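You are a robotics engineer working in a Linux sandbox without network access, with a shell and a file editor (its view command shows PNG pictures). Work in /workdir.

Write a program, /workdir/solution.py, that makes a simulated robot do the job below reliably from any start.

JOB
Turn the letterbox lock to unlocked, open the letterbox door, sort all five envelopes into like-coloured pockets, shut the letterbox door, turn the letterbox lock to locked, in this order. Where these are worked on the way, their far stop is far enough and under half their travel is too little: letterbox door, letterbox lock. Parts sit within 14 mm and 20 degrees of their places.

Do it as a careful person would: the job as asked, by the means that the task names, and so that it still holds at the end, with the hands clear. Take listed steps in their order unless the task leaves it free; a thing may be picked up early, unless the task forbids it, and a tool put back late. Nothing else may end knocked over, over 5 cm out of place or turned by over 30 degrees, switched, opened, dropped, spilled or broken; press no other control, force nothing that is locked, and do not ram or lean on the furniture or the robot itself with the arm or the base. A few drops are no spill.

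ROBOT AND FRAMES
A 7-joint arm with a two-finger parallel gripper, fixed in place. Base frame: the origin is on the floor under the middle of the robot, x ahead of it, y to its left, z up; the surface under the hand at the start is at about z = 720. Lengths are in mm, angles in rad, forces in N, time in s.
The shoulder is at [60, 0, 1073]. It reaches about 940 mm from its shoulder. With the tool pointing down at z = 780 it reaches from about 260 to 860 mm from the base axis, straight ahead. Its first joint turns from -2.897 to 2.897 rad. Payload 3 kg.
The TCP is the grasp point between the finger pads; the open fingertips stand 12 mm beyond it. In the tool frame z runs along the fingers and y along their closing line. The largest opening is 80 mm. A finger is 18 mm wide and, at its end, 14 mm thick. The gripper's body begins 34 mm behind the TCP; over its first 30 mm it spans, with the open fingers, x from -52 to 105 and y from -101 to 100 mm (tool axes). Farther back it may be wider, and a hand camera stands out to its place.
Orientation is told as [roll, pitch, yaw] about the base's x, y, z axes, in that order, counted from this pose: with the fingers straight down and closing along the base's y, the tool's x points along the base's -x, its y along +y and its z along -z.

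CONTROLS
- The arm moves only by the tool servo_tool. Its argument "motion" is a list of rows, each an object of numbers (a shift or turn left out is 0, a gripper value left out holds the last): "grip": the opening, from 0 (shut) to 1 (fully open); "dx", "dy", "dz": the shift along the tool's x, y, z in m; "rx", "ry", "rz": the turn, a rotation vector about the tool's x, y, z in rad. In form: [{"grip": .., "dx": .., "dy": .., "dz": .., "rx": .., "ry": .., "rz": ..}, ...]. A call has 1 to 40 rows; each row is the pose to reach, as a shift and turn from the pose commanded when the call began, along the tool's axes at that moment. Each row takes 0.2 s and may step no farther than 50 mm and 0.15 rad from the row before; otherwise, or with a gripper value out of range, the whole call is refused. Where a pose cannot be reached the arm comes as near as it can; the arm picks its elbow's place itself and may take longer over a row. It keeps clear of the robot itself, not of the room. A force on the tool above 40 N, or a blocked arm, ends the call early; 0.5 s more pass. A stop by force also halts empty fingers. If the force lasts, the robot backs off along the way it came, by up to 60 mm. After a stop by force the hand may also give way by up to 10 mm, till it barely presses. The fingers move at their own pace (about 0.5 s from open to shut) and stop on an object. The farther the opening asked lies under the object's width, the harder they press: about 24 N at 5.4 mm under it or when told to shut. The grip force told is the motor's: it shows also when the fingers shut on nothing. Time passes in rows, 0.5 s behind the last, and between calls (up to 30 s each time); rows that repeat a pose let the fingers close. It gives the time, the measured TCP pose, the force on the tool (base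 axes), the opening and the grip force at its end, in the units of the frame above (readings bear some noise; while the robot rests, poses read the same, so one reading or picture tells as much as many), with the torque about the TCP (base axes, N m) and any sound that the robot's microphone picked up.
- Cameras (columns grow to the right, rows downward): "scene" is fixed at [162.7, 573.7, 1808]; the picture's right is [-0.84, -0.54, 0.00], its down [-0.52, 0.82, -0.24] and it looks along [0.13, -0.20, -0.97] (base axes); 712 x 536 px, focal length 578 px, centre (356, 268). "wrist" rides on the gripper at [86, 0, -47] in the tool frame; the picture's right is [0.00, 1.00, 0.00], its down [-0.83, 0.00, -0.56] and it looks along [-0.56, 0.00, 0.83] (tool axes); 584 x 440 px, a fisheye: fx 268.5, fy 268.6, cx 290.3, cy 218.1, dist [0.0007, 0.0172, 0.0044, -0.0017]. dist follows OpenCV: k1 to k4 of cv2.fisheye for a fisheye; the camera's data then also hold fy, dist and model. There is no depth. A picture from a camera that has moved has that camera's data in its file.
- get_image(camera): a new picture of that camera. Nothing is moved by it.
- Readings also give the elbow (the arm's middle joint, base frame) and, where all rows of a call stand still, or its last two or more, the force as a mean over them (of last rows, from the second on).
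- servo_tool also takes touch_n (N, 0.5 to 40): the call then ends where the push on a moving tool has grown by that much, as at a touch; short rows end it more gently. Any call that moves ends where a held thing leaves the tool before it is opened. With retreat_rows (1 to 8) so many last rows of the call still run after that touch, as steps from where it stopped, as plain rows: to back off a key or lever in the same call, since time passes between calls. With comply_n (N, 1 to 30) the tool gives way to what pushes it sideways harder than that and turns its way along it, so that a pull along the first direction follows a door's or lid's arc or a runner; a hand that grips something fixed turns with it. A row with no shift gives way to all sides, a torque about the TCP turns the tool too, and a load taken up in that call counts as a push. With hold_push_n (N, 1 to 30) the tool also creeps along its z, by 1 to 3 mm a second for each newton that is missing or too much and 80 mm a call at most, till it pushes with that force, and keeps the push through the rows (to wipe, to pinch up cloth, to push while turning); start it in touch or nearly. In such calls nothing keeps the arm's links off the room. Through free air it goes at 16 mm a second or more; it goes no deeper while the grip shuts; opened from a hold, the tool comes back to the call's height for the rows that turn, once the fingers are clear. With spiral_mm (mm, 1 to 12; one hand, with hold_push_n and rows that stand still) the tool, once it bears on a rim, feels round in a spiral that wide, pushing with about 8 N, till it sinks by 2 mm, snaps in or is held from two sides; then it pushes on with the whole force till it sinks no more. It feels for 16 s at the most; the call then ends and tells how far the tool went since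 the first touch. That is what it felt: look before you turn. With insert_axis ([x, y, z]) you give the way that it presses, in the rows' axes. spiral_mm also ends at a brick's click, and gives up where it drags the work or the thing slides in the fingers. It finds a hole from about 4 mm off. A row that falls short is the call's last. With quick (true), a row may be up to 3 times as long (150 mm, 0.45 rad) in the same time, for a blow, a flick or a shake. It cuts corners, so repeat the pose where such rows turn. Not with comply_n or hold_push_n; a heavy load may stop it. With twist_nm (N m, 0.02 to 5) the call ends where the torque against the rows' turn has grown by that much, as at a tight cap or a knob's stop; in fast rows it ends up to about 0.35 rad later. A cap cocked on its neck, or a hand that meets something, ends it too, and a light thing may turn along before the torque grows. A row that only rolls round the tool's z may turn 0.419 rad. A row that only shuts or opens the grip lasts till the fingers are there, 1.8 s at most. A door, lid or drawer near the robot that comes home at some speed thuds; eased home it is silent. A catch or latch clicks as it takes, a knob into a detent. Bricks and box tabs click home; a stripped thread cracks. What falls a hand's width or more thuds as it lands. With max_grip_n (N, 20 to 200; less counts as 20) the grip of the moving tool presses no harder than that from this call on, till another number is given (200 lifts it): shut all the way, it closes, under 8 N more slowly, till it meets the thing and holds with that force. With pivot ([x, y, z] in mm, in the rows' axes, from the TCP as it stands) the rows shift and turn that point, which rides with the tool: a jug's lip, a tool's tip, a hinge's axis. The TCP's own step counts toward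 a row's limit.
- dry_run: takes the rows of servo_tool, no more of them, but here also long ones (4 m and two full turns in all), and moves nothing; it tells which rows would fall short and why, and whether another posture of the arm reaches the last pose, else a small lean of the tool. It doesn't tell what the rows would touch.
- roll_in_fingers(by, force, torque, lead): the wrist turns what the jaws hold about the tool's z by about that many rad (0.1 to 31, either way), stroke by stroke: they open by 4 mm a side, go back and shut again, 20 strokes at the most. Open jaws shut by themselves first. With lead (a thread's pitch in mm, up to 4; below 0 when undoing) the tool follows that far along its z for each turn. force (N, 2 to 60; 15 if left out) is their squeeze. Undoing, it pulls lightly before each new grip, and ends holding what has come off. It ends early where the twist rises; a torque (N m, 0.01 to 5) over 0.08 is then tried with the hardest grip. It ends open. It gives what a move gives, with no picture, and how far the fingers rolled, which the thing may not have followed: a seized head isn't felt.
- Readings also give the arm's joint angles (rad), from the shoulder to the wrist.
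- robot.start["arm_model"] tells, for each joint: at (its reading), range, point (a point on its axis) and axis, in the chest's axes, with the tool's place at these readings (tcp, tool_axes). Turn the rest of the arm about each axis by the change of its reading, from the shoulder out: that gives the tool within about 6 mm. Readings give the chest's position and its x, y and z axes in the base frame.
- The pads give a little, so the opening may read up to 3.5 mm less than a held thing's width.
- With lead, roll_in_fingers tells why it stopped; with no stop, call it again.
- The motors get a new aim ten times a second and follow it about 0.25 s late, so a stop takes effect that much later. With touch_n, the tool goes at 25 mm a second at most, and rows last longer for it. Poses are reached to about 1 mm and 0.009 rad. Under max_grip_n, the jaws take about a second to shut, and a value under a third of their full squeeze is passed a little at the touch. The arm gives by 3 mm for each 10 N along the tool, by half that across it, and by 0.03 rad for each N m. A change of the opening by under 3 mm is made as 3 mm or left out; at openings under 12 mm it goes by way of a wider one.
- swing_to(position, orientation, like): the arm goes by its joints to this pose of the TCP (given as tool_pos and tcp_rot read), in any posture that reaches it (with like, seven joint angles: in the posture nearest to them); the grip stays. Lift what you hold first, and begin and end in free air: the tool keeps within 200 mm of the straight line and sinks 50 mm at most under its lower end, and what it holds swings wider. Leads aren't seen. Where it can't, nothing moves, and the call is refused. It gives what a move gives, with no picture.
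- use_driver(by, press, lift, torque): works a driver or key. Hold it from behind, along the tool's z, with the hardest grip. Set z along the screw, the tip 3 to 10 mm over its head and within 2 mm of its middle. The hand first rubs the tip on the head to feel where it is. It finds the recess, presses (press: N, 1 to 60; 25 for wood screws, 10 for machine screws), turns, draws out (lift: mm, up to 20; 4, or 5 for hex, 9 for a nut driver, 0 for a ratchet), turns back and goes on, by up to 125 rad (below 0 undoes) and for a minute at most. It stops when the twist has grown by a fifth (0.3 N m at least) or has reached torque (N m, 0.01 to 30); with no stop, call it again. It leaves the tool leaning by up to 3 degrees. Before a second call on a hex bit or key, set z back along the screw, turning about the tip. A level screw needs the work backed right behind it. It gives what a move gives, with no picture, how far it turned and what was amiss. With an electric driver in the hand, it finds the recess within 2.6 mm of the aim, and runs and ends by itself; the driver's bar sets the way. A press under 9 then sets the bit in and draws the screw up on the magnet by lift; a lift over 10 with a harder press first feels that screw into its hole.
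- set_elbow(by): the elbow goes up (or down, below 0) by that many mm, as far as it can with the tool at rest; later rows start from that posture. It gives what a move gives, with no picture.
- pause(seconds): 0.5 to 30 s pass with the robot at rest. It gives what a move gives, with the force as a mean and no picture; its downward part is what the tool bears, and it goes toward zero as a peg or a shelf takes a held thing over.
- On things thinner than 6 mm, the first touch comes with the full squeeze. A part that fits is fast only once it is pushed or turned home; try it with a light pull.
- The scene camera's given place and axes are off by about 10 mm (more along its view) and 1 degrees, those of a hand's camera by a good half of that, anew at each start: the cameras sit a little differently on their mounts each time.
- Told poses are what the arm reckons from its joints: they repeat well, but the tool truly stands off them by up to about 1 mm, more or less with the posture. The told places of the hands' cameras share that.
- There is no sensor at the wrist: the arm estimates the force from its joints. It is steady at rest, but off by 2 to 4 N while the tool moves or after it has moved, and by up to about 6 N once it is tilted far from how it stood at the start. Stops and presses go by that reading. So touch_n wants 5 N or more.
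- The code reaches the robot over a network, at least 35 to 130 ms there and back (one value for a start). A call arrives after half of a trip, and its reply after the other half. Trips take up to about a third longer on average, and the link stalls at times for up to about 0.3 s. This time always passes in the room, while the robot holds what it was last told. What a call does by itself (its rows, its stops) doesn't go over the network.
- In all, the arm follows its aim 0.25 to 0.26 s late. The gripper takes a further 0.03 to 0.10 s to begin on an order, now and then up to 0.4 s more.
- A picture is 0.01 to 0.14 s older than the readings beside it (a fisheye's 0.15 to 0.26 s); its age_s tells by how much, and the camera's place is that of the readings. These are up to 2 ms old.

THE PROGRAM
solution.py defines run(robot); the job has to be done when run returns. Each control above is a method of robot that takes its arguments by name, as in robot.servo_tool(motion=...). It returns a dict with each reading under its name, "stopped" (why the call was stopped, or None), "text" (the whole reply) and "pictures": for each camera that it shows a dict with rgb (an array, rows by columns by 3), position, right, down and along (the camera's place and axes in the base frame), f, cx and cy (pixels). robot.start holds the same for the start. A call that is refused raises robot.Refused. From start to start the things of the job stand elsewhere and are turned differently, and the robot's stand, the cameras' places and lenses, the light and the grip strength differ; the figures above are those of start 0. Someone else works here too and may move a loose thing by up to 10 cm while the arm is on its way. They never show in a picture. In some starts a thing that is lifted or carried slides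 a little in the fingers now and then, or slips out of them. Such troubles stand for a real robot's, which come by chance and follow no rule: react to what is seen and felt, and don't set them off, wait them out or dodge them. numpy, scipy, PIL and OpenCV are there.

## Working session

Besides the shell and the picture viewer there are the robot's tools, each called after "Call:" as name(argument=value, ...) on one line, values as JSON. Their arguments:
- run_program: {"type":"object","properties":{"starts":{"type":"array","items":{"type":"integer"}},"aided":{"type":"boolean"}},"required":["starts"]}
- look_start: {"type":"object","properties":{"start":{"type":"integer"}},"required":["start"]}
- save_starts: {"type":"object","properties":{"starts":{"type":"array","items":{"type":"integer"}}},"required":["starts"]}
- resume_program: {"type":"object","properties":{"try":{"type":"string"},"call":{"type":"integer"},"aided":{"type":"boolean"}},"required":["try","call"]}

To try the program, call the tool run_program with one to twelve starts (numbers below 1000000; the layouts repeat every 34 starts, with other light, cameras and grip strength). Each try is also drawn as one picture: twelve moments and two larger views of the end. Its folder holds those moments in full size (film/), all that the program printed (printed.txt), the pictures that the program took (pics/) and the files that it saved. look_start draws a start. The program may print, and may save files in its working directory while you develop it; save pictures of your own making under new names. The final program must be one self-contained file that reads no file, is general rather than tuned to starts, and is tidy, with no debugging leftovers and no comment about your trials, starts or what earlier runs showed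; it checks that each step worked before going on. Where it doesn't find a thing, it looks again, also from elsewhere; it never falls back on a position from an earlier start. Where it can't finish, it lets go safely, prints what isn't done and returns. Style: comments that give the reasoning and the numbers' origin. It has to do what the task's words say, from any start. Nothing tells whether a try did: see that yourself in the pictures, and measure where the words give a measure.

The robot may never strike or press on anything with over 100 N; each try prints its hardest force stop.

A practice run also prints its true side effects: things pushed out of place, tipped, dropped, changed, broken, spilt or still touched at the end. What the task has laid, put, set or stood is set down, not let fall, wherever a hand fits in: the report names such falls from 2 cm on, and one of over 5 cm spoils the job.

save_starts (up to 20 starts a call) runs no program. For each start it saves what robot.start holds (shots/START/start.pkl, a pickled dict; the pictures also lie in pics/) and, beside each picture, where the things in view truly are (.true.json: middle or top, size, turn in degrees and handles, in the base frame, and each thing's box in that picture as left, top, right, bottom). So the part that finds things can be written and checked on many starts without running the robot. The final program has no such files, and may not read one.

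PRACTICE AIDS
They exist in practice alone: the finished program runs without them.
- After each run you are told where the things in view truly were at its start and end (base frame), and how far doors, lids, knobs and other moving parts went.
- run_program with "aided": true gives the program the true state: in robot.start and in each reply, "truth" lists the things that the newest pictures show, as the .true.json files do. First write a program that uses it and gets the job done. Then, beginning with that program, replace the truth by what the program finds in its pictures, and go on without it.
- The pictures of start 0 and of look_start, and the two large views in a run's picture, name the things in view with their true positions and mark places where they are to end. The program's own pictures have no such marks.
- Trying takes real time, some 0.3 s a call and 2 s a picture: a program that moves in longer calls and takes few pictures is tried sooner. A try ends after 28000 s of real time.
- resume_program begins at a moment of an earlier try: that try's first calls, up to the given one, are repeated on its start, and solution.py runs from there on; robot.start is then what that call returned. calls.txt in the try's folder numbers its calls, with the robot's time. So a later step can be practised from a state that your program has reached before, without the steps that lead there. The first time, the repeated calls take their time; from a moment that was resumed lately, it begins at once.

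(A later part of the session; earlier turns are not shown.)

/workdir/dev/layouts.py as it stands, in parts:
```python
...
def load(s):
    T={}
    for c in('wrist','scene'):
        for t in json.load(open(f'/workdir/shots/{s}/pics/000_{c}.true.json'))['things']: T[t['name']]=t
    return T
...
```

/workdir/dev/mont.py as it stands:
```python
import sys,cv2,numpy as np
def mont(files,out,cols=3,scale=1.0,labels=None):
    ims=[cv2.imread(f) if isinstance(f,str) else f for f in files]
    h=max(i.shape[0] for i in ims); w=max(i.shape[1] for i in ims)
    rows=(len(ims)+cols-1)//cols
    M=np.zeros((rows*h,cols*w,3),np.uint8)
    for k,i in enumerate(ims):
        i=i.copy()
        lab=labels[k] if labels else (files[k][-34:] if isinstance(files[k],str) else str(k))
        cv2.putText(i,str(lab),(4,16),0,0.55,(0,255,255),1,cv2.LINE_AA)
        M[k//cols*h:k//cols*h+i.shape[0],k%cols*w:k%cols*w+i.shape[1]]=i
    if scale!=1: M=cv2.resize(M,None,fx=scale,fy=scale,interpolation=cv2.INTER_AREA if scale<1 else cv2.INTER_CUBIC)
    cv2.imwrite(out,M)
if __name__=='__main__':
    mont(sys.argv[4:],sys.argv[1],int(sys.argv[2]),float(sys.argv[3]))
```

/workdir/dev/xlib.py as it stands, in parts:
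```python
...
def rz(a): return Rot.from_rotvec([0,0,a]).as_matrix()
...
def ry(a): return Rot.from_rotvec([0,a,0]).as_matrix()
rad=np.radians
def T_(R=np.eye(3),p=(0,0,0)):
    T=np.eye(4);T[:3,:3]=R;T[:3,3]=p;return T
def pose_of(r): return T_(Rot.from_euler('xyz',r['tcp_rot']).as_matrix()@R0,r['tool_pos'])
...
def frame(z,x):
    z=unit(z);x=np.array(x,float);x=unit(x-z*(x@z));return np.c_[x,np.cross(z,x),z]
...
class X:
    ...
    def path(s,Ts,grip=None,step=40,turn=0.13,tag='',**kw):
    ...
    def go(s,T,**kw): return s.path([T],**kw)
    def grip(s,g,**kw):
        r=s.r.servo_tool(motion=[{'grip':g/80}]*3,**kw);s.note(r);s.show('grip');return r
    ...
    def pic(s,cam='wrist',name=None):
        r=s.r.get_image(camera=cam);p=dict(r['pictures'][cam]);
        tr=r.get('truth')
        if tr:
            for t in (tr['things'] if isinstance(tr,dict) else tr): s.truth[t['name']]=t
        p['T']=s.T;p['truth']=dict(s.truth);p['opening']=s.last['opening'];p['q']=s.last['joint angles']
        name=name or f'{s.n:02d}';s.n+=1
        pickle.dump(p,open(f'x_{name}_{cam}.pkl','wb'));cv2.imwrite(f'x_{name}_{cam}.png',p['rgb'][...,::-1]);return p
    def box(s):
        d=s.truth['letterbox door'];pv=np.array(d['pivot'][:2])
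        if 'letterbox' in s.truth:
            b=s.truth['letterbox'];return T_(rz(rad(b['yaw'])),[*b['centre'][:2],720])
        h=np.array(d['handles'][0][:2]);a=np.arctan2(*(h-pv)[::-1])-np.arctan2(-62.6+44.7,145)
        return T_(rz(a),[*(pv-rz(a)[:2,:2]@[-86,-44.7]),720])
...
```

View /workdir/dev/m1.png

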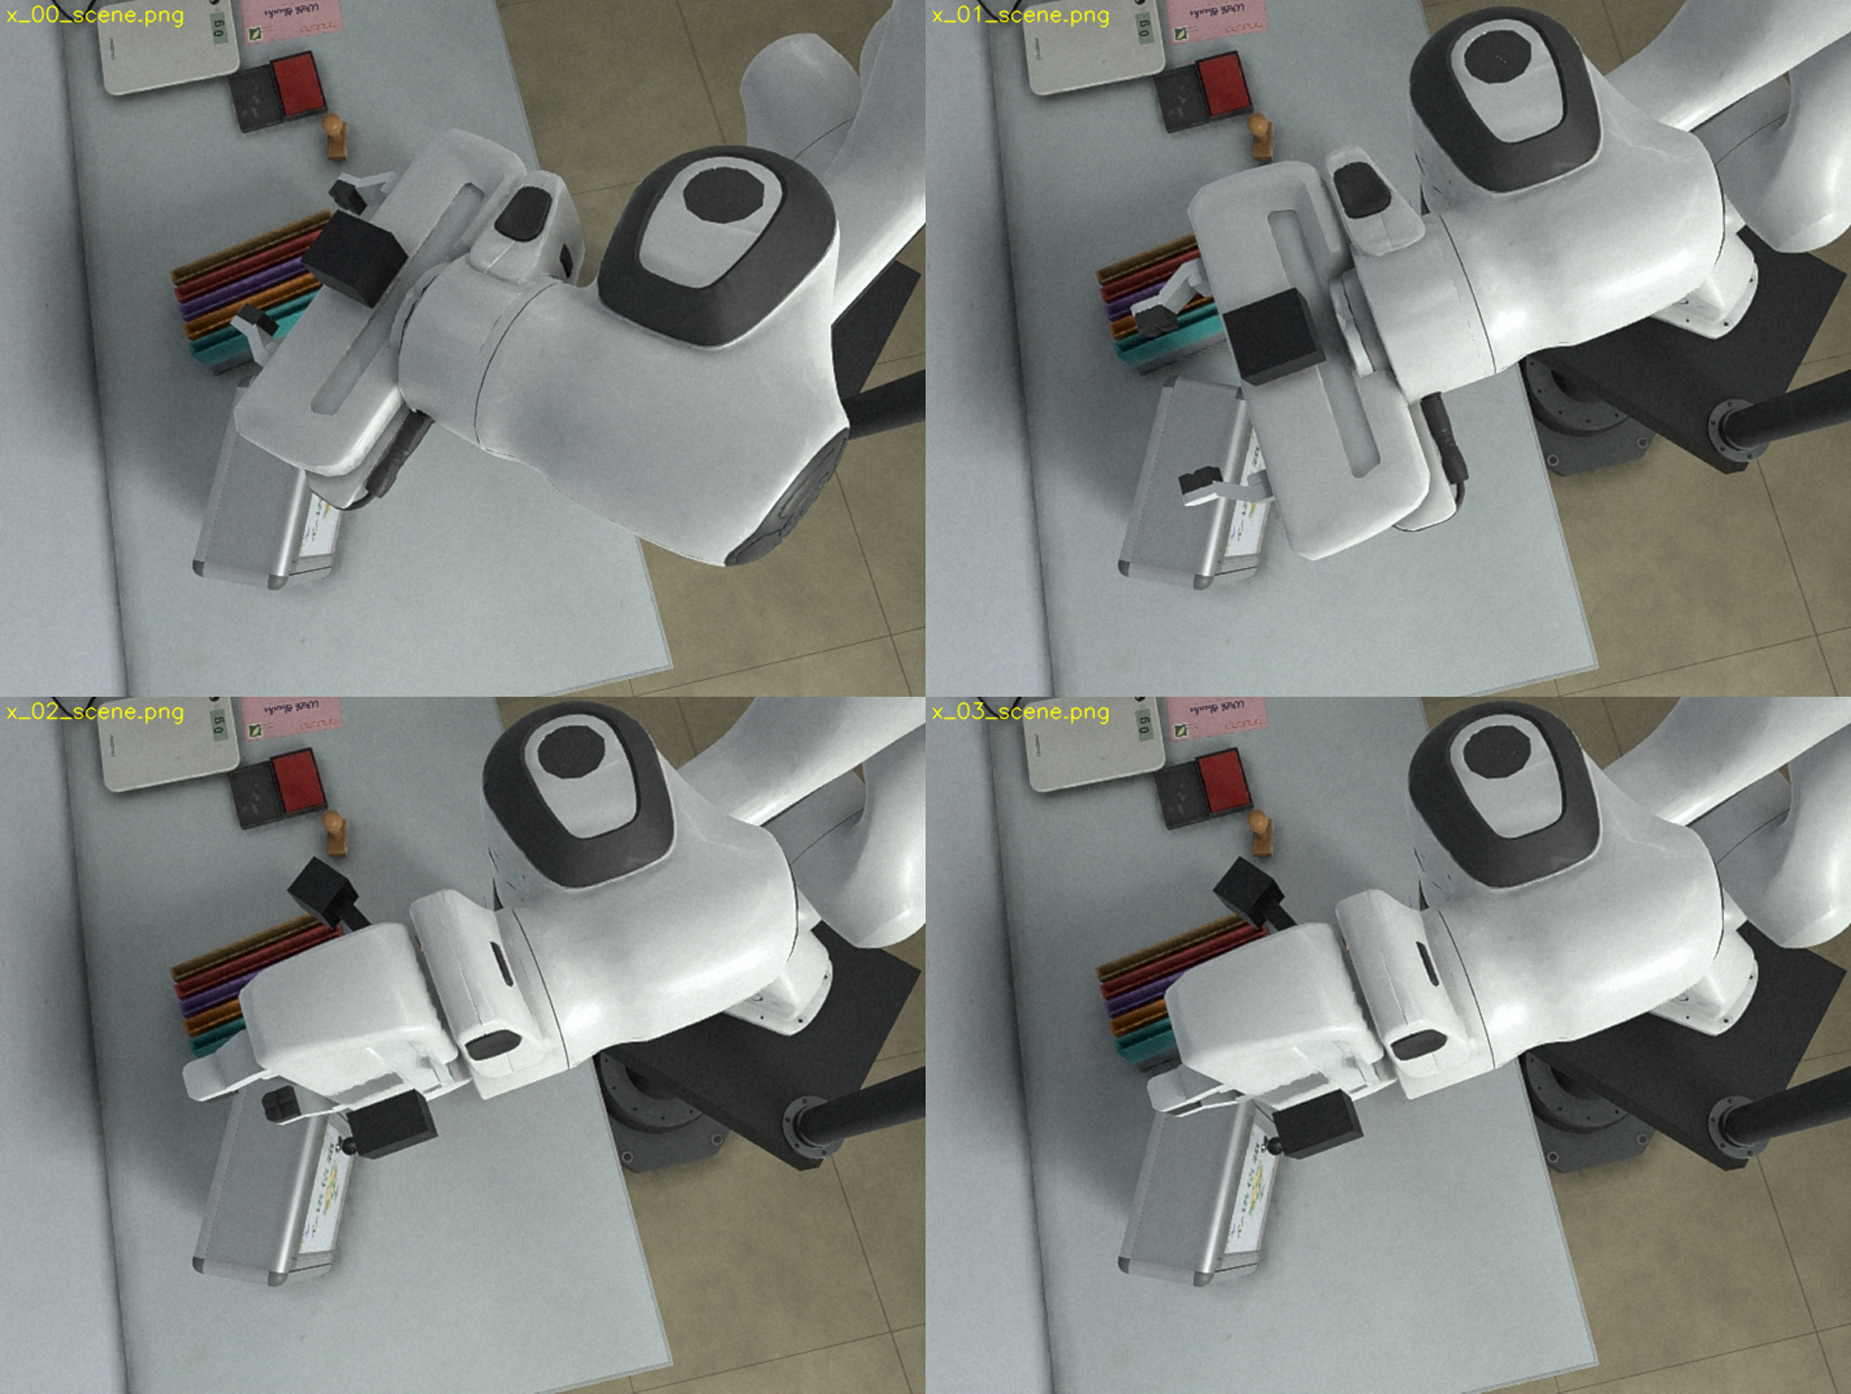

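View /workdir/dev/m2.png

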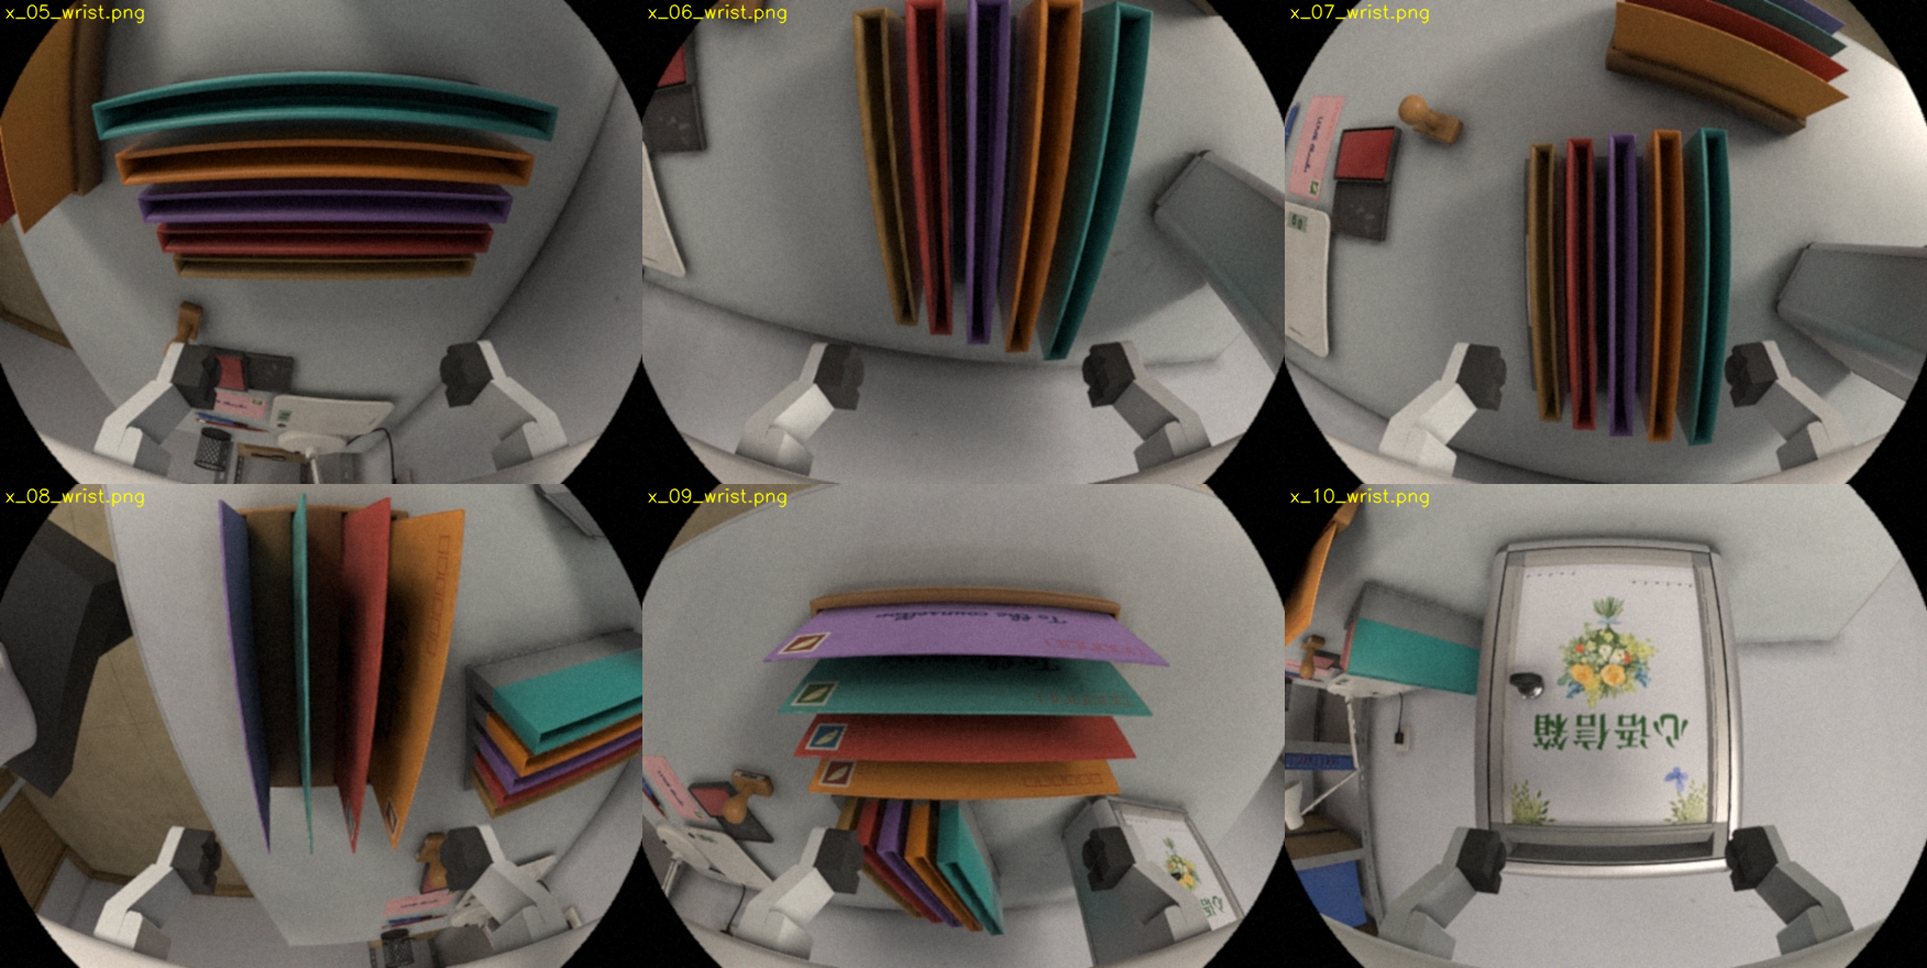

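```bash
cd /workdir; cat > dev/e2.py <<'E'
def about(p,R): return T_(R,np.array(p)-R@np.array(p,float))
def run(robot):
    x=X(robot)
    B=x.box();b=rad(25)
    K=np.array([59,-64,143.]);H=np.array([-86,-44.7,0])
    z=np.array([np.sin(b),np.cos(b),0]);G=T_(frame(z,[1,0,0]),K)
    turn=lambda a:about(K,ry(rad(a)))
    door=lambda a:about(H,rz(-rad(a)))
    x.go(B@turn(90)@G@T_(p=[0,0,-110]),grip=30);x.pic()
    x.path([B@turn(a)@G@T_(p=[0,0,-60]) for a in(90,60,30,0)]);x.pic();x.pic('scene')
    x.go(B@G,touch_n=8);x.pic()
    x.grip(0);x.pic()
    for a in(15,45,75,88,93):
        x.path([B@turn(a-d)@G for d in((10,5,0) if a<80 else (0,))],tag=f'turn {a}');print(x.truth.get('letterbox lock'),x.truth['black key'])
    x.go(B@turn(90)@G)
    x.pic()
    for a in(2,5,10,20,30,40):
        x.path([B@door(a-d)@turn(90)@G for d in((5,0) if a>10 else (0,))],tag=f'door {a}');print(x.truth['letterbox door'])
    x.pic();x.pic('scene')
    for a in(50,60,70):
        x.path([B@door(a-d)@turn(90)@G for d in((5,0) if a>10 else (0,))],tag=f'door {a}');print(x.truth['letterbox door'])
    x.pic('scene')
    x.grip(30)
    x.go(x.cmd@T_(p=[0,0,-40]))
    x.go(T_(p=[0,0,260])@x.cmd)
    x.go(B@T_(frame([0,1,-1.3],[0,-1,-1]),[60,-230,380]));x.pic();x.pic('scene')
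    x.go(B@T_(frame([0,1,-1.1],[0,-1,-1]),[70,-150,220]));x.pic();x.pic('scene')
    print(x.truth)
E
cat dev/xlib.py dev/e2.py > solution.py
```

```text
(no output)
```

Call:
run_program(starts=[0], aided=true)

```text
start 0: the program ran to its end; ended at 38 s after 37 calls; force stops 0; side effects: none; picture: runs/005_start0/film.png
truly, at the start (base frame, mm): letterbox door middle [343.0, 609.0, 858.0], turned to 0.0 degrees (shut 0.0, open 112.0); sorting rack middle [605.0, 412.0, 776.0], turned 56.0 degrees; red envelope middle [371.0, 281.0, 781.0], turned -50.0 degrees; purple envelope middle [322.0, 240.0, 781.0], turned -50.0 degrees; orange envelope middle [396.0, 302.0, 781.0], turned -50.0 degrees; teal envelope middle [347.0, 261.0, 781.0], turned -50.0 degrees; black key middle [358.0, 552.0, 863.0], turned 23.0 degrees; letterbox middle [384.0, 627.0, 866.0], turned -67.0 degrees; letter stand middle [356.0, 269.0, 738.0], turned -50.0 degrees
truly, at the end (base frame, mm): letterbox lock middle [381.0, 551.0, 863.0], turned to 2.0 degrees (shut 0.0, open 90.0); letterbox door middle [346.0, 609.0, 858.0], turned to 0.0 degrees (shut 0.0, open 112.0); sorting rack middle [605.0, 412.0, 776.0], turned 56.0 degrees; red envelope middle [371.0, 281.0, 781.0], turned -50.0 degrees; purple envelope middle [322.0, 240.0, 781.0], turned -50.0 degrees; orange envelope middle [396.0, 302.0, 781.0], turned -50.0 degrees; teal envelope middle [347.0, 261.0, 781.0], turned -50.0 degrees; letterbox middle [386.0, 628.0, 866.0], turned -65.0 degrees; black key middle [336.0, 500.0, 723.0], turned -102.0 degrees; letter stand middle [356.0, 269.0, 738.0], turned -50.0 degrees
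truly, parts that move: letterbox door turns from 0 (shut) to 112 (open) degrees: 0 at the start, 0 to 0.2 on the way, 0 at the end; letterbox lock turns from 0 (shut) to 90 (open) degrees: 0 at the start, 0 to 2 on the way, 2 at the end
t by 11.0 mm and 0.017 rad) | joints allow a turn about the tool's z of: [0.0, -6.109] | chest position: [0.1, -0.0, 1073.2] | chest axes: [[1.0, 0.0, 0.0], [0.0, 1.0, 0.0], [0.0, 0.0, 1.0]]
 t 31.7 p [254.5, 552.5, 880.9] F [-1.8, -1.7, 0.7] M [0.16, 0.25, 0.35] op 30.4 0.0 q [0.354, 1.716, 1.487, 2.096, -2.639, 2.421, 2.077] stop None 
 t 33.8 p [255.1, 552.1, 1140.6] F [1.0, -0.9, 0.7] M [-0.02, 0.24, 0.22] op 30.4 0.1 q [0.391, 1.391, 1.874, 2.023, -2.363, 2.538, 1.836] stop None 
 t 35.6 p [196.4, 481.4, 1100.9] F [-0.2, -0.2, -0.3] M [0.13, 0.12, 0.22] op 30.4 0.1 q [0.084, 1.58, 2.096, 2.379, -1.871, 2.196, 1.792] stop None 
 t 37.3 p [273.3, 504.2, 939.3] F [-0.4, -2.0, 0.4] M [-0.01, 0.17, 0.25] op 30.4 0.0 q [-0.148, 1.466, 1.639, 2.431, -2.157, 1.758, 1.829] stop None 
{'letterbox door': {'name': 'letterbox door', 'centre': [346.0, 609.0, 858.0], 'handles': [[355.0, 548.0, 863.0]], 'moves': 'turns', 'axis': [0.0, 0.0, -1.0], 'pivot': [310.0, 687.0, 738.0], 'now': 0.0, 'shut_open': [0.0, 112.0]}, 'sorting rack': {'name': 'sorting rack', 'centre': [605.0, 412.0, 776.0], 'size': [256.0, 172.0, 112.0], 'yaw': 56.0, 'tilt': 0, 'foot_top_z': [720.0, 832.0]}, 'red envelope': {'name': 'red envelope', 'centre': [371.0, 281.0, 781.0], 'size': [220.0, 110.0, 2.0], 'yaw': -50.0, 'tilt': 85, 'foot_top_z': [726.0, 836.0]}, 'purple envelope': {'name': 'purple envelope', 'centre': [322.0, 240.0, 781.0], 'size': [220.0, 110.0, 2.0], 'yaw': -50.0, 'tilt': 85, 'foot_top_z': [726.0, 836.0]}, 'orange envelope': {'name': 'orange envelope', 'centre':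 [396.0, 302.0, 781.0], 'size': [220.0, 110.0, 2.0], 'yaw': -50.0, 'tilt': 85, 'foot_top_z': [726.0, 836.0]}, 'teal envelope': {'name': 'teal envelope', 'centre': [347.0, 261.0, 781.0], 'size': [220.0, 110.0, 2.0], 'yaw': -50.0, 'tilt': 85, 'foot_top_z': [726.0, 836.0]}, 'black key': {'name': 'black key', 'centre': [336.0, 500.0, 723.0], 'size': [40.0, 23.0, 6.0], 'yaw': -102.0, 'tilt': 180, 'foot_top_z': [720.0, 726.0]}, 'letterbox': {'name': 'letterbox', 'centre': [386.0, 628.0, 866.0], 'size': [215.0, 100.0, 292.0], 'yaw': -65.0, 'tilt': 0, 'foot_top_z': [720.0, 1012.0]}, 'letter stand': {'name': 'letter stand', 'centre': [356.0, 269.0, 738.0], 'size': [236.0, 116.0, 36.0], 'yaw': -50.0, 'tilt': 0, 'foot_top_z': [720.0, 756.0]}, 'letterbox lock': {'name': 'letterbox lock', 'centre': [381.0, 551.0, 863.0], 'moves': 'turns', 'axis': [0.91, 0.42, 0.0], 'pivot': [365.0, 553.0, 863.0], 'now': 2.0, 'shut_open': [0.0, 90.0]}}
```

```bash
cd /workdir/runs/005_start0; sed -e 's/chest.*//' printed.txt | cut -c1-520 | head -24
```

```text
  off 36.5 0.347 time_s: 3.5 | tool_pos: [232.9, 510.0, 937.4] | tcp_rot: [0.071, -0.806, 0.236] | wrist_force: [-0.9, 0.3, 2.4] | wrist_torque: [-0.16, 0.21, 0.21] | opening: 30.1 | grasp_force: 0.1 | joint angles: [2.646, 0.429, -1.339, 2.431, -1.0, 0.332, 2.07] | elbow: [-33.2, 141.0, 1352.0] | out of reach, approached as far as the arm can: row 8 (row 8: the arm would meet the robot's body; short by 11.0 mm and 0.105 rad) | joints allow a turn about the tool's z of: [0.0, -5.76] | 
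 t 3.5 p [232.9, 510.0, 937.4] F [-0.9, 0.3, 2.4] M [-0.16, 0.21, 0.21] op 30.1 0.1 q [2.646, 0.429, -1.339, 2.431, -1.0, 0.332, 2.07] stop None 
  off 100.8 1.665 time_s: 4.3 | tool_pos: [233.0, 510.0, 937.4] | tcp_rot: [0.07, -0.806, 0.236] | wrist_force: [-1.1, 0.1, 2.4] | wrist_torque: [-0.16, 0.2, 0.21] | opening: 30.1 | grasp_force: 0.0 | joint angles: [2.644, 0.428, -1.337, 2.429, -1.0, 0.335, 2.068] | elbow: [-32.0, 140.8, 1353.0] | out of reach, approached as far as the arm can: row 1 (row 1: the arm would meet the robot's body; short by 28.0 mm and 0.122 rad) | joints allow a turn about the tool's z of: [0.0, -5.76] | 
 t 4.3 p [233.0, 510.0, 937.4] F [-1.1, 0.1, 2.4] M [-0.16, 0.2, 0.21] op 30.1 0.0 q [2.644, 0.428, -1.337, 2.429, -1.0, 0.335, 2.068] stop None 
 t 10.8 p [348.4, 548.9, 863.5] F [0.0, 0.3, 0.7] M [-0.03, 0.19, 0.15] op 30.1 0.0 q [2.145, 1.005, -0.824, 1.939, -1.197, 0.998, 1.047] stop None 
grip t 12.3 p [348.2, 548.9, 863.5] F [-1.3, 0.0, 0.7] M [0.03, 0.16, 0.17] op 5.6 23.7 q [2.145, 1.005, -0.824, 1.939, -1.197, 0.998, 1.047] stop None 
turn 15 t 13.5 p [348.0, 548.7, 864.4] F [-1.4, 0.0, 0.6] M [-0.17, -0.17, 0.23] op 5.3 23.4 q [2.154, 0.956, -0.855, 1.977, -1.18, 0.888, 1.244] stop None 
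{'name': 'letterbox lock', 'centre': [381.0, 550.0, 863.0], 'moves': 'turns', 'axis': [0.91, 0.41, 0.0], 'pivot': [365.0, 552.0, 863.0], 'now': 1.9, 'shut_open': [0.0, 90.0]} {'name': 'black key', 'centre': [353.0, 547.0, 863.0], 'size': [40.0, 23.0, 6.0], 'yaw': 22.0, 'tilt': 14, 'foot_top_z': [857.0, 869.0]}
turn 45 t 15.1 p [349.5, 547.5, 865.9] F [-0.8, -2.9, 7.3] M [-0.47, -0.11, 0.24] op 11.6 23.9 q [2.155, 0.862, -0.916, 2.059, -1.25, 0.651, 1.712] stop None 
{'name': 'letterbox lock', 'centre': [381.0, 550.0, 863.0], 'moves': 'turns', 'axis': [0.91, 0.42, 0.0], 'pivot': [366.0, 551.0, 863.0], 'now': 2.0, 'shut_open': [0.0, 90.0]} {'name': 'black key', 'centre': [354.0, 546.0, 863.0], 'size': [40.0, 23.0, 6.0], 'yaw': 24.0, 'tilt': 21, 'foot_top_z': [856.0, 870.0]}
  off 5.6 0.011 time_s: 19.3 | tool_pos: [349.4, 548.3, 868.4] | tcp_rot: [-0.573, -1.076, 0.913] | wrist_force: [2.1, -2.9, 14.2] | wrist_torque: [-0.04, -0.01, 0.14] | opening: 5.3 | grasp_force: 24.1 | joint angles: [0.222, 0.955, 1.114, 2.199, -2.302, 1.529, 2.021] | elbow: [316.1, 134.1, 1226.0] | joints allow a turn about the tool's z of: [0.524, -5.934] | 
turn 75 t 19.3 p [349.4, 548.3, 868.4] F [2.1, -2.9, 14.2] M [-0.04, -0.01, 0.14] op 5.3 24.1 q [0.222, 0.955, 1.114, 2.199, -2.302, 1.529, 2.021] stop None 
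{'name': 'letterbox lock', 'centre': [379.0, 551.0, 863.0], 'moves': 'turns', 'axis': [0.91, 0.41, 0.0], 'pivot': [364.0, 552.0, 863.0], 'now': 2.0, 'shut_open': [0.0, 90.0]} {'name': 'black key', 'centre': [351.0, 545.0, 857.0], 'size': [40.0, 23.0, 6.0], 'yaw': 30.0, 'tilt': 21, 'foot_top_z': [847.0, 866.0]}
  off 5.1 0.01 time_s: 20.4 | tool_pos: [346.3, 547.5, 858.3] | tcp_rot: [-0.08, -1.124, 0.478] | wrist_force: [0.9, -0.6, 0.0] | wrist_torque: [0.01, 0.09, 0.29] | opening: 5.3 | grasp_force: 24.5 | joint angles: [0.04, 1.211, 1.236, 2.26, -2.546, 1.576, 2.072] | elbow: [362.0, 90.0, 1159.1] | joints allow a turn about the tool's z of: [0.175, -6.109] | 
turn 88 t 20.4 p [346.3, 547.5, 858.3] F [0.9, -0.6, 0.0] M [0.01, 0.09, 0.29] op 5.3 24.5 q [0.04, 1.211, 1.236, 2.26, -2.546, 1.576, 2.072] stop None 
{'name': 'letterbox lock', 'centre': [380.0, 551.0, 863.0], 'moves': 'turns', 'axis': [0.91, 0.42, 0.0], 'pivot': [364.0, 553.0, 863.0], 'now': 2.0, 'shut_open': [0.0, 90.0]} {'name': 'black key', 'centre': [348.0, 548.0, 846.0], 'size': [40.0, 23.0, 6.0], 'yaw': 25.0, 'tilt': 37, 'foot_top_z': [831.0, 861.0]}
turn 93 t 21.2 p [348.5, 547.9, 863.1] F [-0.2, 0.7, 0.2] M [-0.07, 0.11, -0.02] op 5.4 23.8 q [-0.028, 1.316, 1.274, 2.285, -2.653, 1.593, 2.068] stop None 
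{'name': 'letterbox lock', 'centre': [381.0, 551.0, 863.0], 'moves': 'turns', 'axis': [0.91, 0.42, 0.0], 'pivot': [365.0, 553.0, 863.0], 'now': 2.0, 'shut_open': [0.0, 90.0]} {'name': 'black key', 'centre': [349.0, 549.0, 851.0], 'size': [40.0, 23.0, 6.0], 'yaw': 21.0, 'tilt': 38, 'foot_top_z': [835.0, 867.0]}
 t 22.0 p [349.0, 547.2, 863.1] F [0.0, -1.0, 0.1] M [-0.09, 0.17, 0.19] op 5.4 23.5 q [-0.009, 1.3, 1.271, 2.278, -2.63, 1.613, 2.033] stop None 
door 2 t 22.8 p [343.6, 546.5, 863.1] F [0.2, -1.2, 0.9] M [0.12, 0.33, 0.27] op 5.4 24.0 q [0.014, 1.307, 1.276, 2.276, -2.608, 1.665, 2.054] stop None 
{'name': 'letterbox door', 'centre': [346.0, 609.0, 858.0], 'handles': [[354.0, 548.0, 863.0]], 'moves': 'turns', 'axis': [0.0, 0.0, -1.0], 'pivot': [310.0, 687.0, 738.0], 'now': 0.0, 'shut_open': [0.0, 112.0]}
door 5 t 23.6 p [336.3, 544.7, 862.7] F [1.0, 1.4, 0.0] M [0.07, 0.2, 0.08] op 5.4 24.0 q [0.047, 1.318, 1.285, 2.271, -2.574, 1.738, 2.082] stop None 
{'name': 'letterbox door', 'centre': [346.0, 609.0, 858.0], 'handles': [[354.0, 548.0, 863.0]], 'moves': 'turns', 'axis': [0.0, 0.0, -1.0], 'pivot': [310.0, 687.0, 738.0], 'now': 0.0, 'shut_open': [0.0, 112.0]}
door 10 t 24.3 p [323.7, 542.9, 862.5] F [0.4, -0.3, 0.9] M [0.19, 0.23, 0.19] op 5.4 23.8 q [0.082, 1.422, 1.321, 2.258, -2.588, 1.895, 2.073] stop None 
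```

View /workdir/runs/005_start0/film.png

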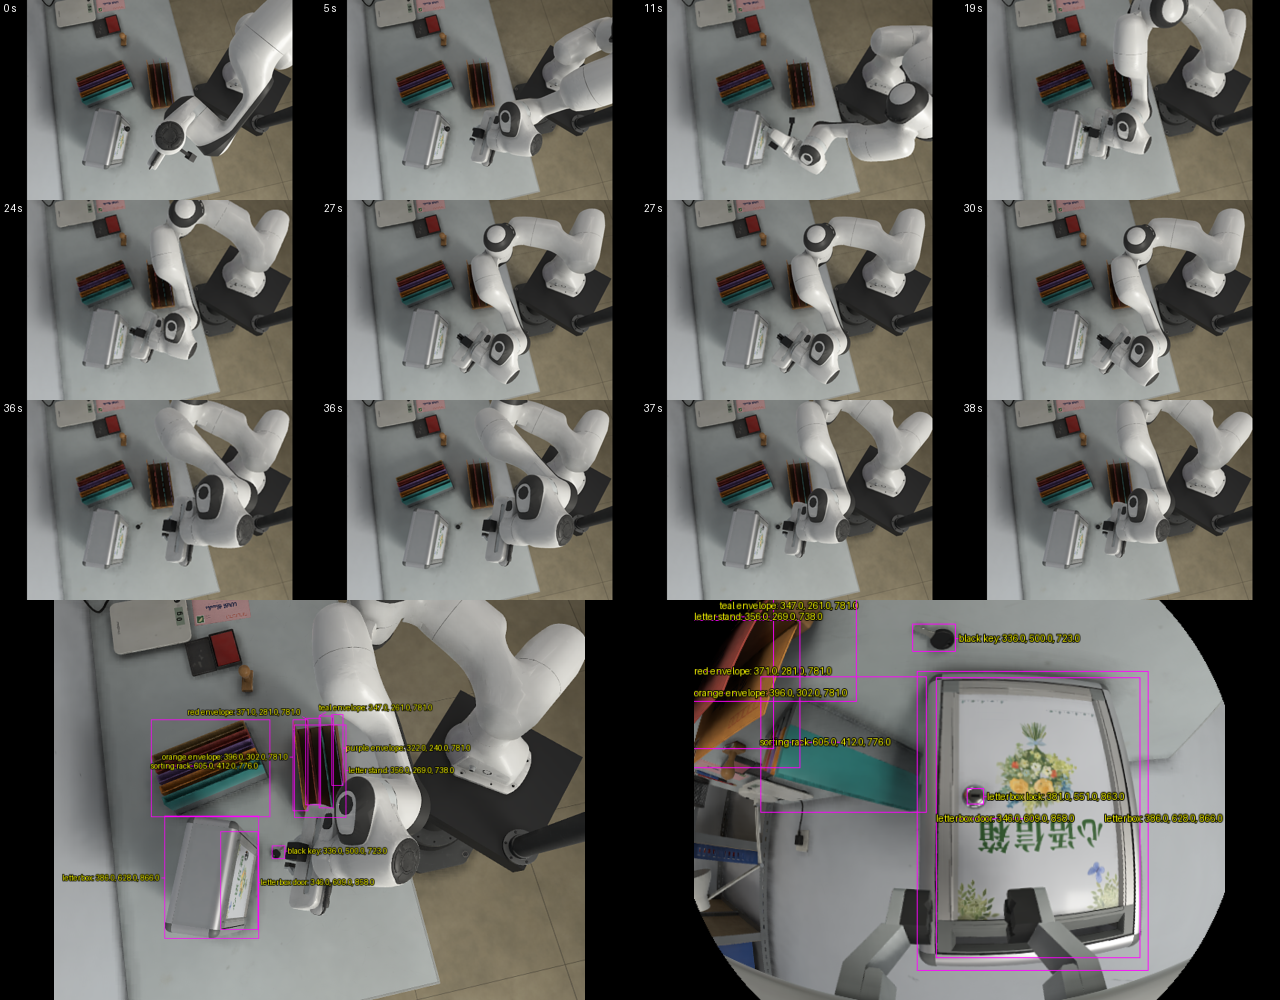

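```bash
cd /workdir/runs/005_start0; python3 ../../dev/mont.py ../../dev/m2.png 3 1.1 x_0[0345]_wrist.png x_06_wrist.png x_11_wrist.png; python3 - <<'E'
import pickle,glob
for f in sorted(glob.glob('x_0*wrist.pkl')):
    p=pickle.load(open(f,'rb'));t=p['truth'];print(f,t['black key']['centre'],t['letterbox']['centre'],t['letterbox']['yaw'],t.get('letterbox lock',{}).get('pivot'))
E
```

```text
x_00_wrist.pkl [358.0, 552.0, 863.0] [384.0, 627.0, 866.0] -67.0 [360.0, 553.0, 863.0]
x_01_wrist.pkl [358.0, 552.0, 863.0] [384.0, 627.0, 866.0] -67.0 [360.0, 553.0, 863.0]
x_03_wrist.pkl [351.0, 549.0, 862.0] [385.0, 627.0, 866.0] -67.0 [362.0, 552.0, 863.0]
x_04_wrist.pkl [354.0, 547.0, 863.0] [388.0, 627.0, 866.0] -66.0 [366.0, 552.0, 863.0]
x_05_wrist.pkl [350.0, 548.0, 851.0] [386.0, 628.0, 866.0] -65.0 [365.0, 553.0, 863.0]
x_06_wrist.pkl [283.0, 546.0, 852.0] [386.0, 628.0, 866.0] -65.0 [365.0, 553.0, 863.0]
x_09_wrist.pkl [336.0, 500.0, 723.0] [386.0, 628.0, 866.0] -65.0 [365.0, 553.0, 863.0]
```

View /workdir/dev/m2.png

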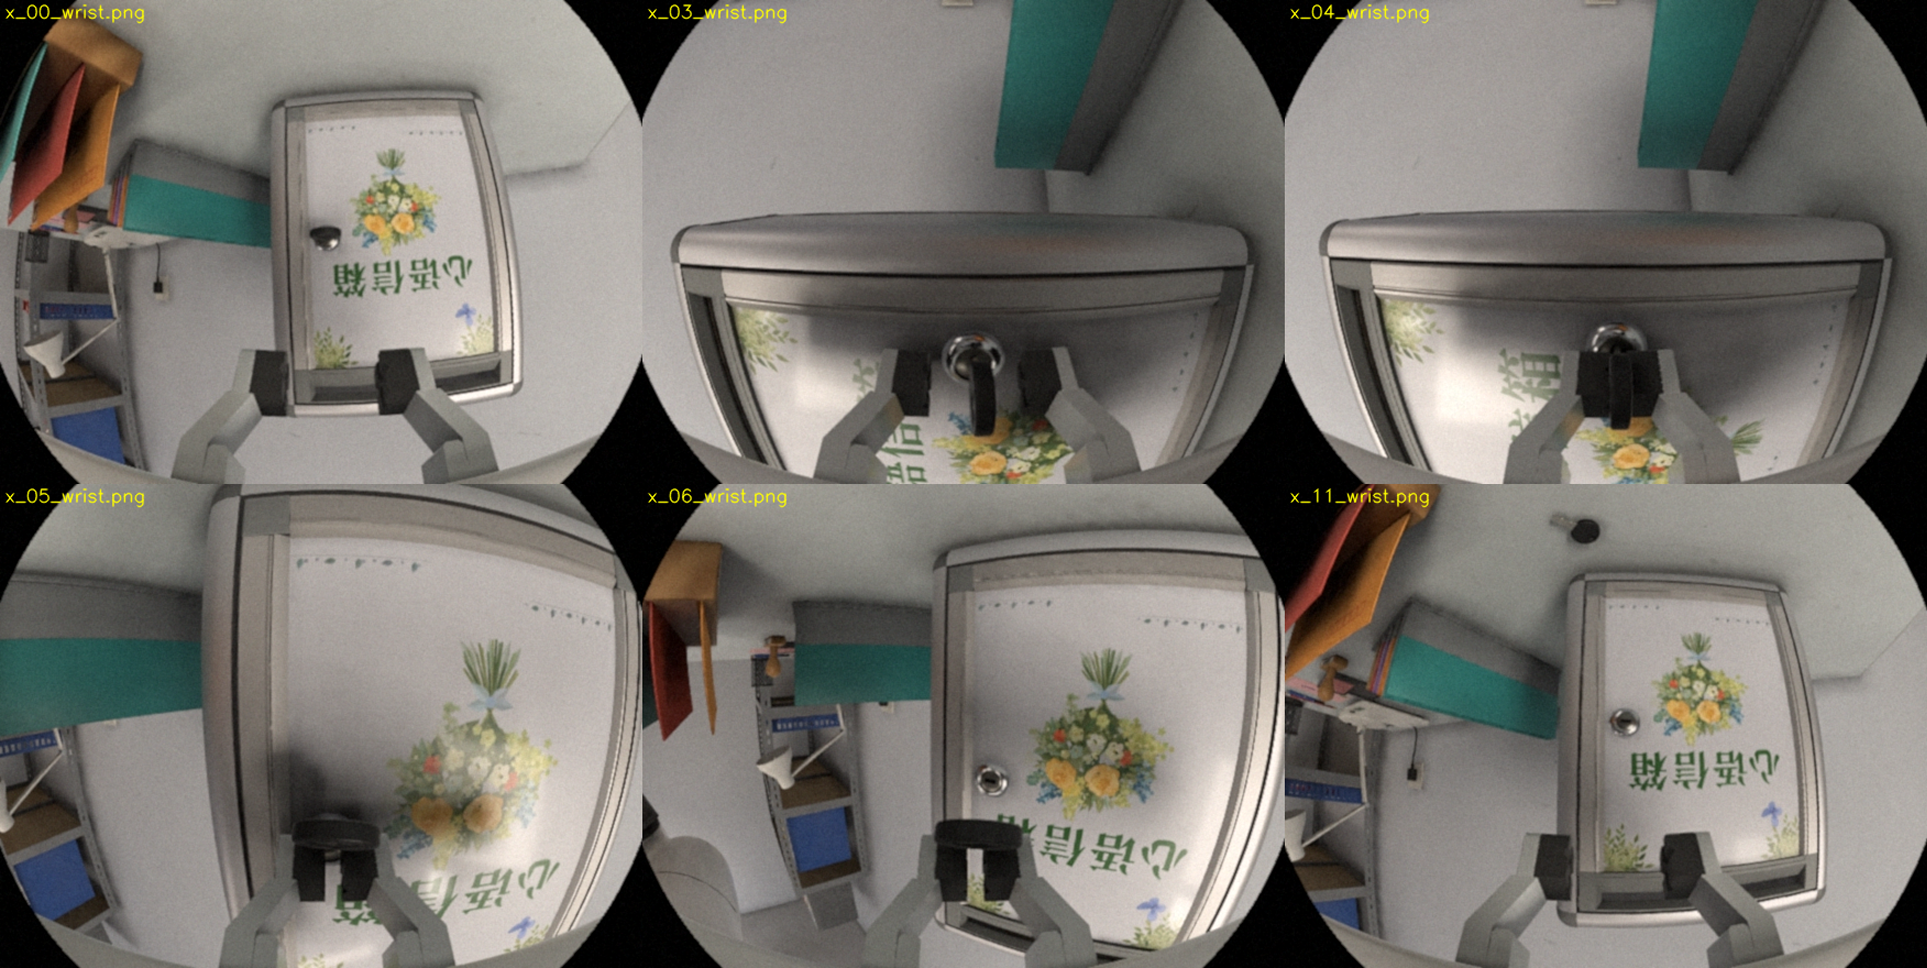

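```bash
cd /workdir; cat > dev/kin.py <<'E'
# ---- arm model
DH=((0,333,0),(0,0,-1),(0,316,1),(82.5,0,1),(-82.5,384,-1),(0,0,1),(88,0,1))
Q_SIGN=np.array([1,1,1,-1,1,-1,1.]);Q_ZERO=np.array([0,0,0,0,0,np.pi,np.pi/4])
QLIM=np.array([[-2.86234, 2.86234], [-1.72788, 1.72788], [-2.86234, 2.86234], [0.10472, 3.03687], [-2.86234, 2.86234], [-0.57596, 3.12414], [-3.64774, 2.07694]])
FOOT=T_(p=(60,0,740))
FLANGE=T_(rz(-np.pi/4+np.pi),(0,0,207))
def links(q):
    q=np.atleast_2d(q);th=q*Q_SIGN+Q_ZERO;n=len(q)
    F=np.empty((n,9,4,4));F[:,0]=FOOT
    c,s=np.cos(th),np.sin(th);A=np.zeros((n,4,4));A[:,3,3]=1
    for i,(a,d,sa) in enumerate(DH):
        ca=1-abs(sa)
        A[:,0,0]=c[:,i];A[:,0,1]=-s[:,i];A[:,0,3]=a
        A[:,1,0]=s[:,i]*ca;A[:,1,1]=c[:,i]*ca;A[:,1,2]=-sa;A[:,1,3]=-sa*d
        A[:,2,0]=s[:,i]*sa;A[:,2,1]=c[:,i]*sa;A[:,2,2]=ca;A[:,2,3]=ca*d
        F[:,i+1]=F[:,i]@A
    F[:,8]=F[:,7]@FLANGE
    return F
E
cat > dev/t1.py <<'E'
exec(open('/workdir/dev/xlib.py').read());exec(open('/workdir/dev/kin.py').read())
import glob
np.set_printoptions(precision=3,suppress=True)
for f in sorted(glob.glob('/workdir/runs/00[45]*/x_*.pkl'))[::2]:
    p=pickle.load(open(f,'rb'));F=links(p['q'])[0];D=np.linalg.inv(p['T'])@F[8];print(D[:3,3],Rot.from_matrix(D[:3,:3]).as_rotvec())
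for s in range(0,34,4):
    d=pickle.load(open(f'/workdir/shots/{s}/start.pkl','rb'));F=links(d['arm_model']['at'])[0];D=np.linalg.inv(pose_of(d))@F[8];print(s,D[:3,3],Rot.from_matrix(D[:3,:3]).as_rotvec(),d['chest position'],d['arm_model']['point'][0])
E
python3 dev/t1.py
```

```text
[-0.059 -0.28   0.633] [ 0.002 -0.001 -0.   ]
[-0.951  0.051 -0.131] [ 0.002 -0.002  0.   ]
[-0.948  0.202 -0.107] [-0.001 -0.002  0.   ]
[-0.047  1.276  0.86 ] [-0.002  0.003 -0.001]
[-0.047 -0.351  0.758] [ 0.001  0.    -0.001]
[-0.974  0.301 -0.245] [-0.001  0.     0.002]
[ 0.309 -0.091 -0.098] [-0.     0.001  0.001]
[-0.235  0.317 -0.118] [-0. -0.  0.]
[-0.247 -0.067  0.132] [-0.    -0.     0.001]
[ 0.326 -0.077 -0.15 ] [-0.001 -0.002 -0.   ]
[-0.366 -0.058  0.755] [ 0.001 -0.001  0.001]
[0.058 0.086 0.303] [0.002 0.    0.001]
[ 0.11   0.134 -0.046] [ 0.001  0.001 -0.   ]
0 [-0.078 -0.06  -0.095] [-0.  0. -0.] [0.1, -0.0, 1073.2] [60.0, 0.0, 0.0]
4 [-0.029 -0.063  0.131] [ 0.  0. -0.] [-0.2, 0.1, 1072.9] [60.0, 0.0, 0.0]
8 [ 0.192  0.124 -0.049] [ 0.    -0.001 -0.001] [-0.1, -0.1, 1072.9] [60.0, 0.0, 0.0]
12 [-0.136  0.023  0.034] [-0.001  0.001  0.001] [-0.1, 0.1, 1073.0] [60.0, 0.0, 0.0]
16 [-0.014  0.165  0.171] [ 0.     0.    -0.001] [0.1, -0.0, 1073.0] [60.0, 0.0, 0.0]
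20 [-0.204 -0.108 -0.294] [-0.001  0.    -0.   ] [-0.1, -0.0, 1072.9] [60.0, 0.0, 0.0]
24 [ 0.22  -0.013 -0.11 ] [ 0.    -0.    -0.001] [0.1, -0.1, 1073.1] [60.0, 0.0, 0.0]
28 [ 0.041 -0.059 -0.001] [0. 0. 0.] [0.1, 0.0, 1073.1] [60.0, 0.0, 0.0]
32 [ 0.047  0.17  -0.037] [0. 0. 0.] [-0.1, -0.0, 1073.0] [60.0, 0.0, 0.0]
```

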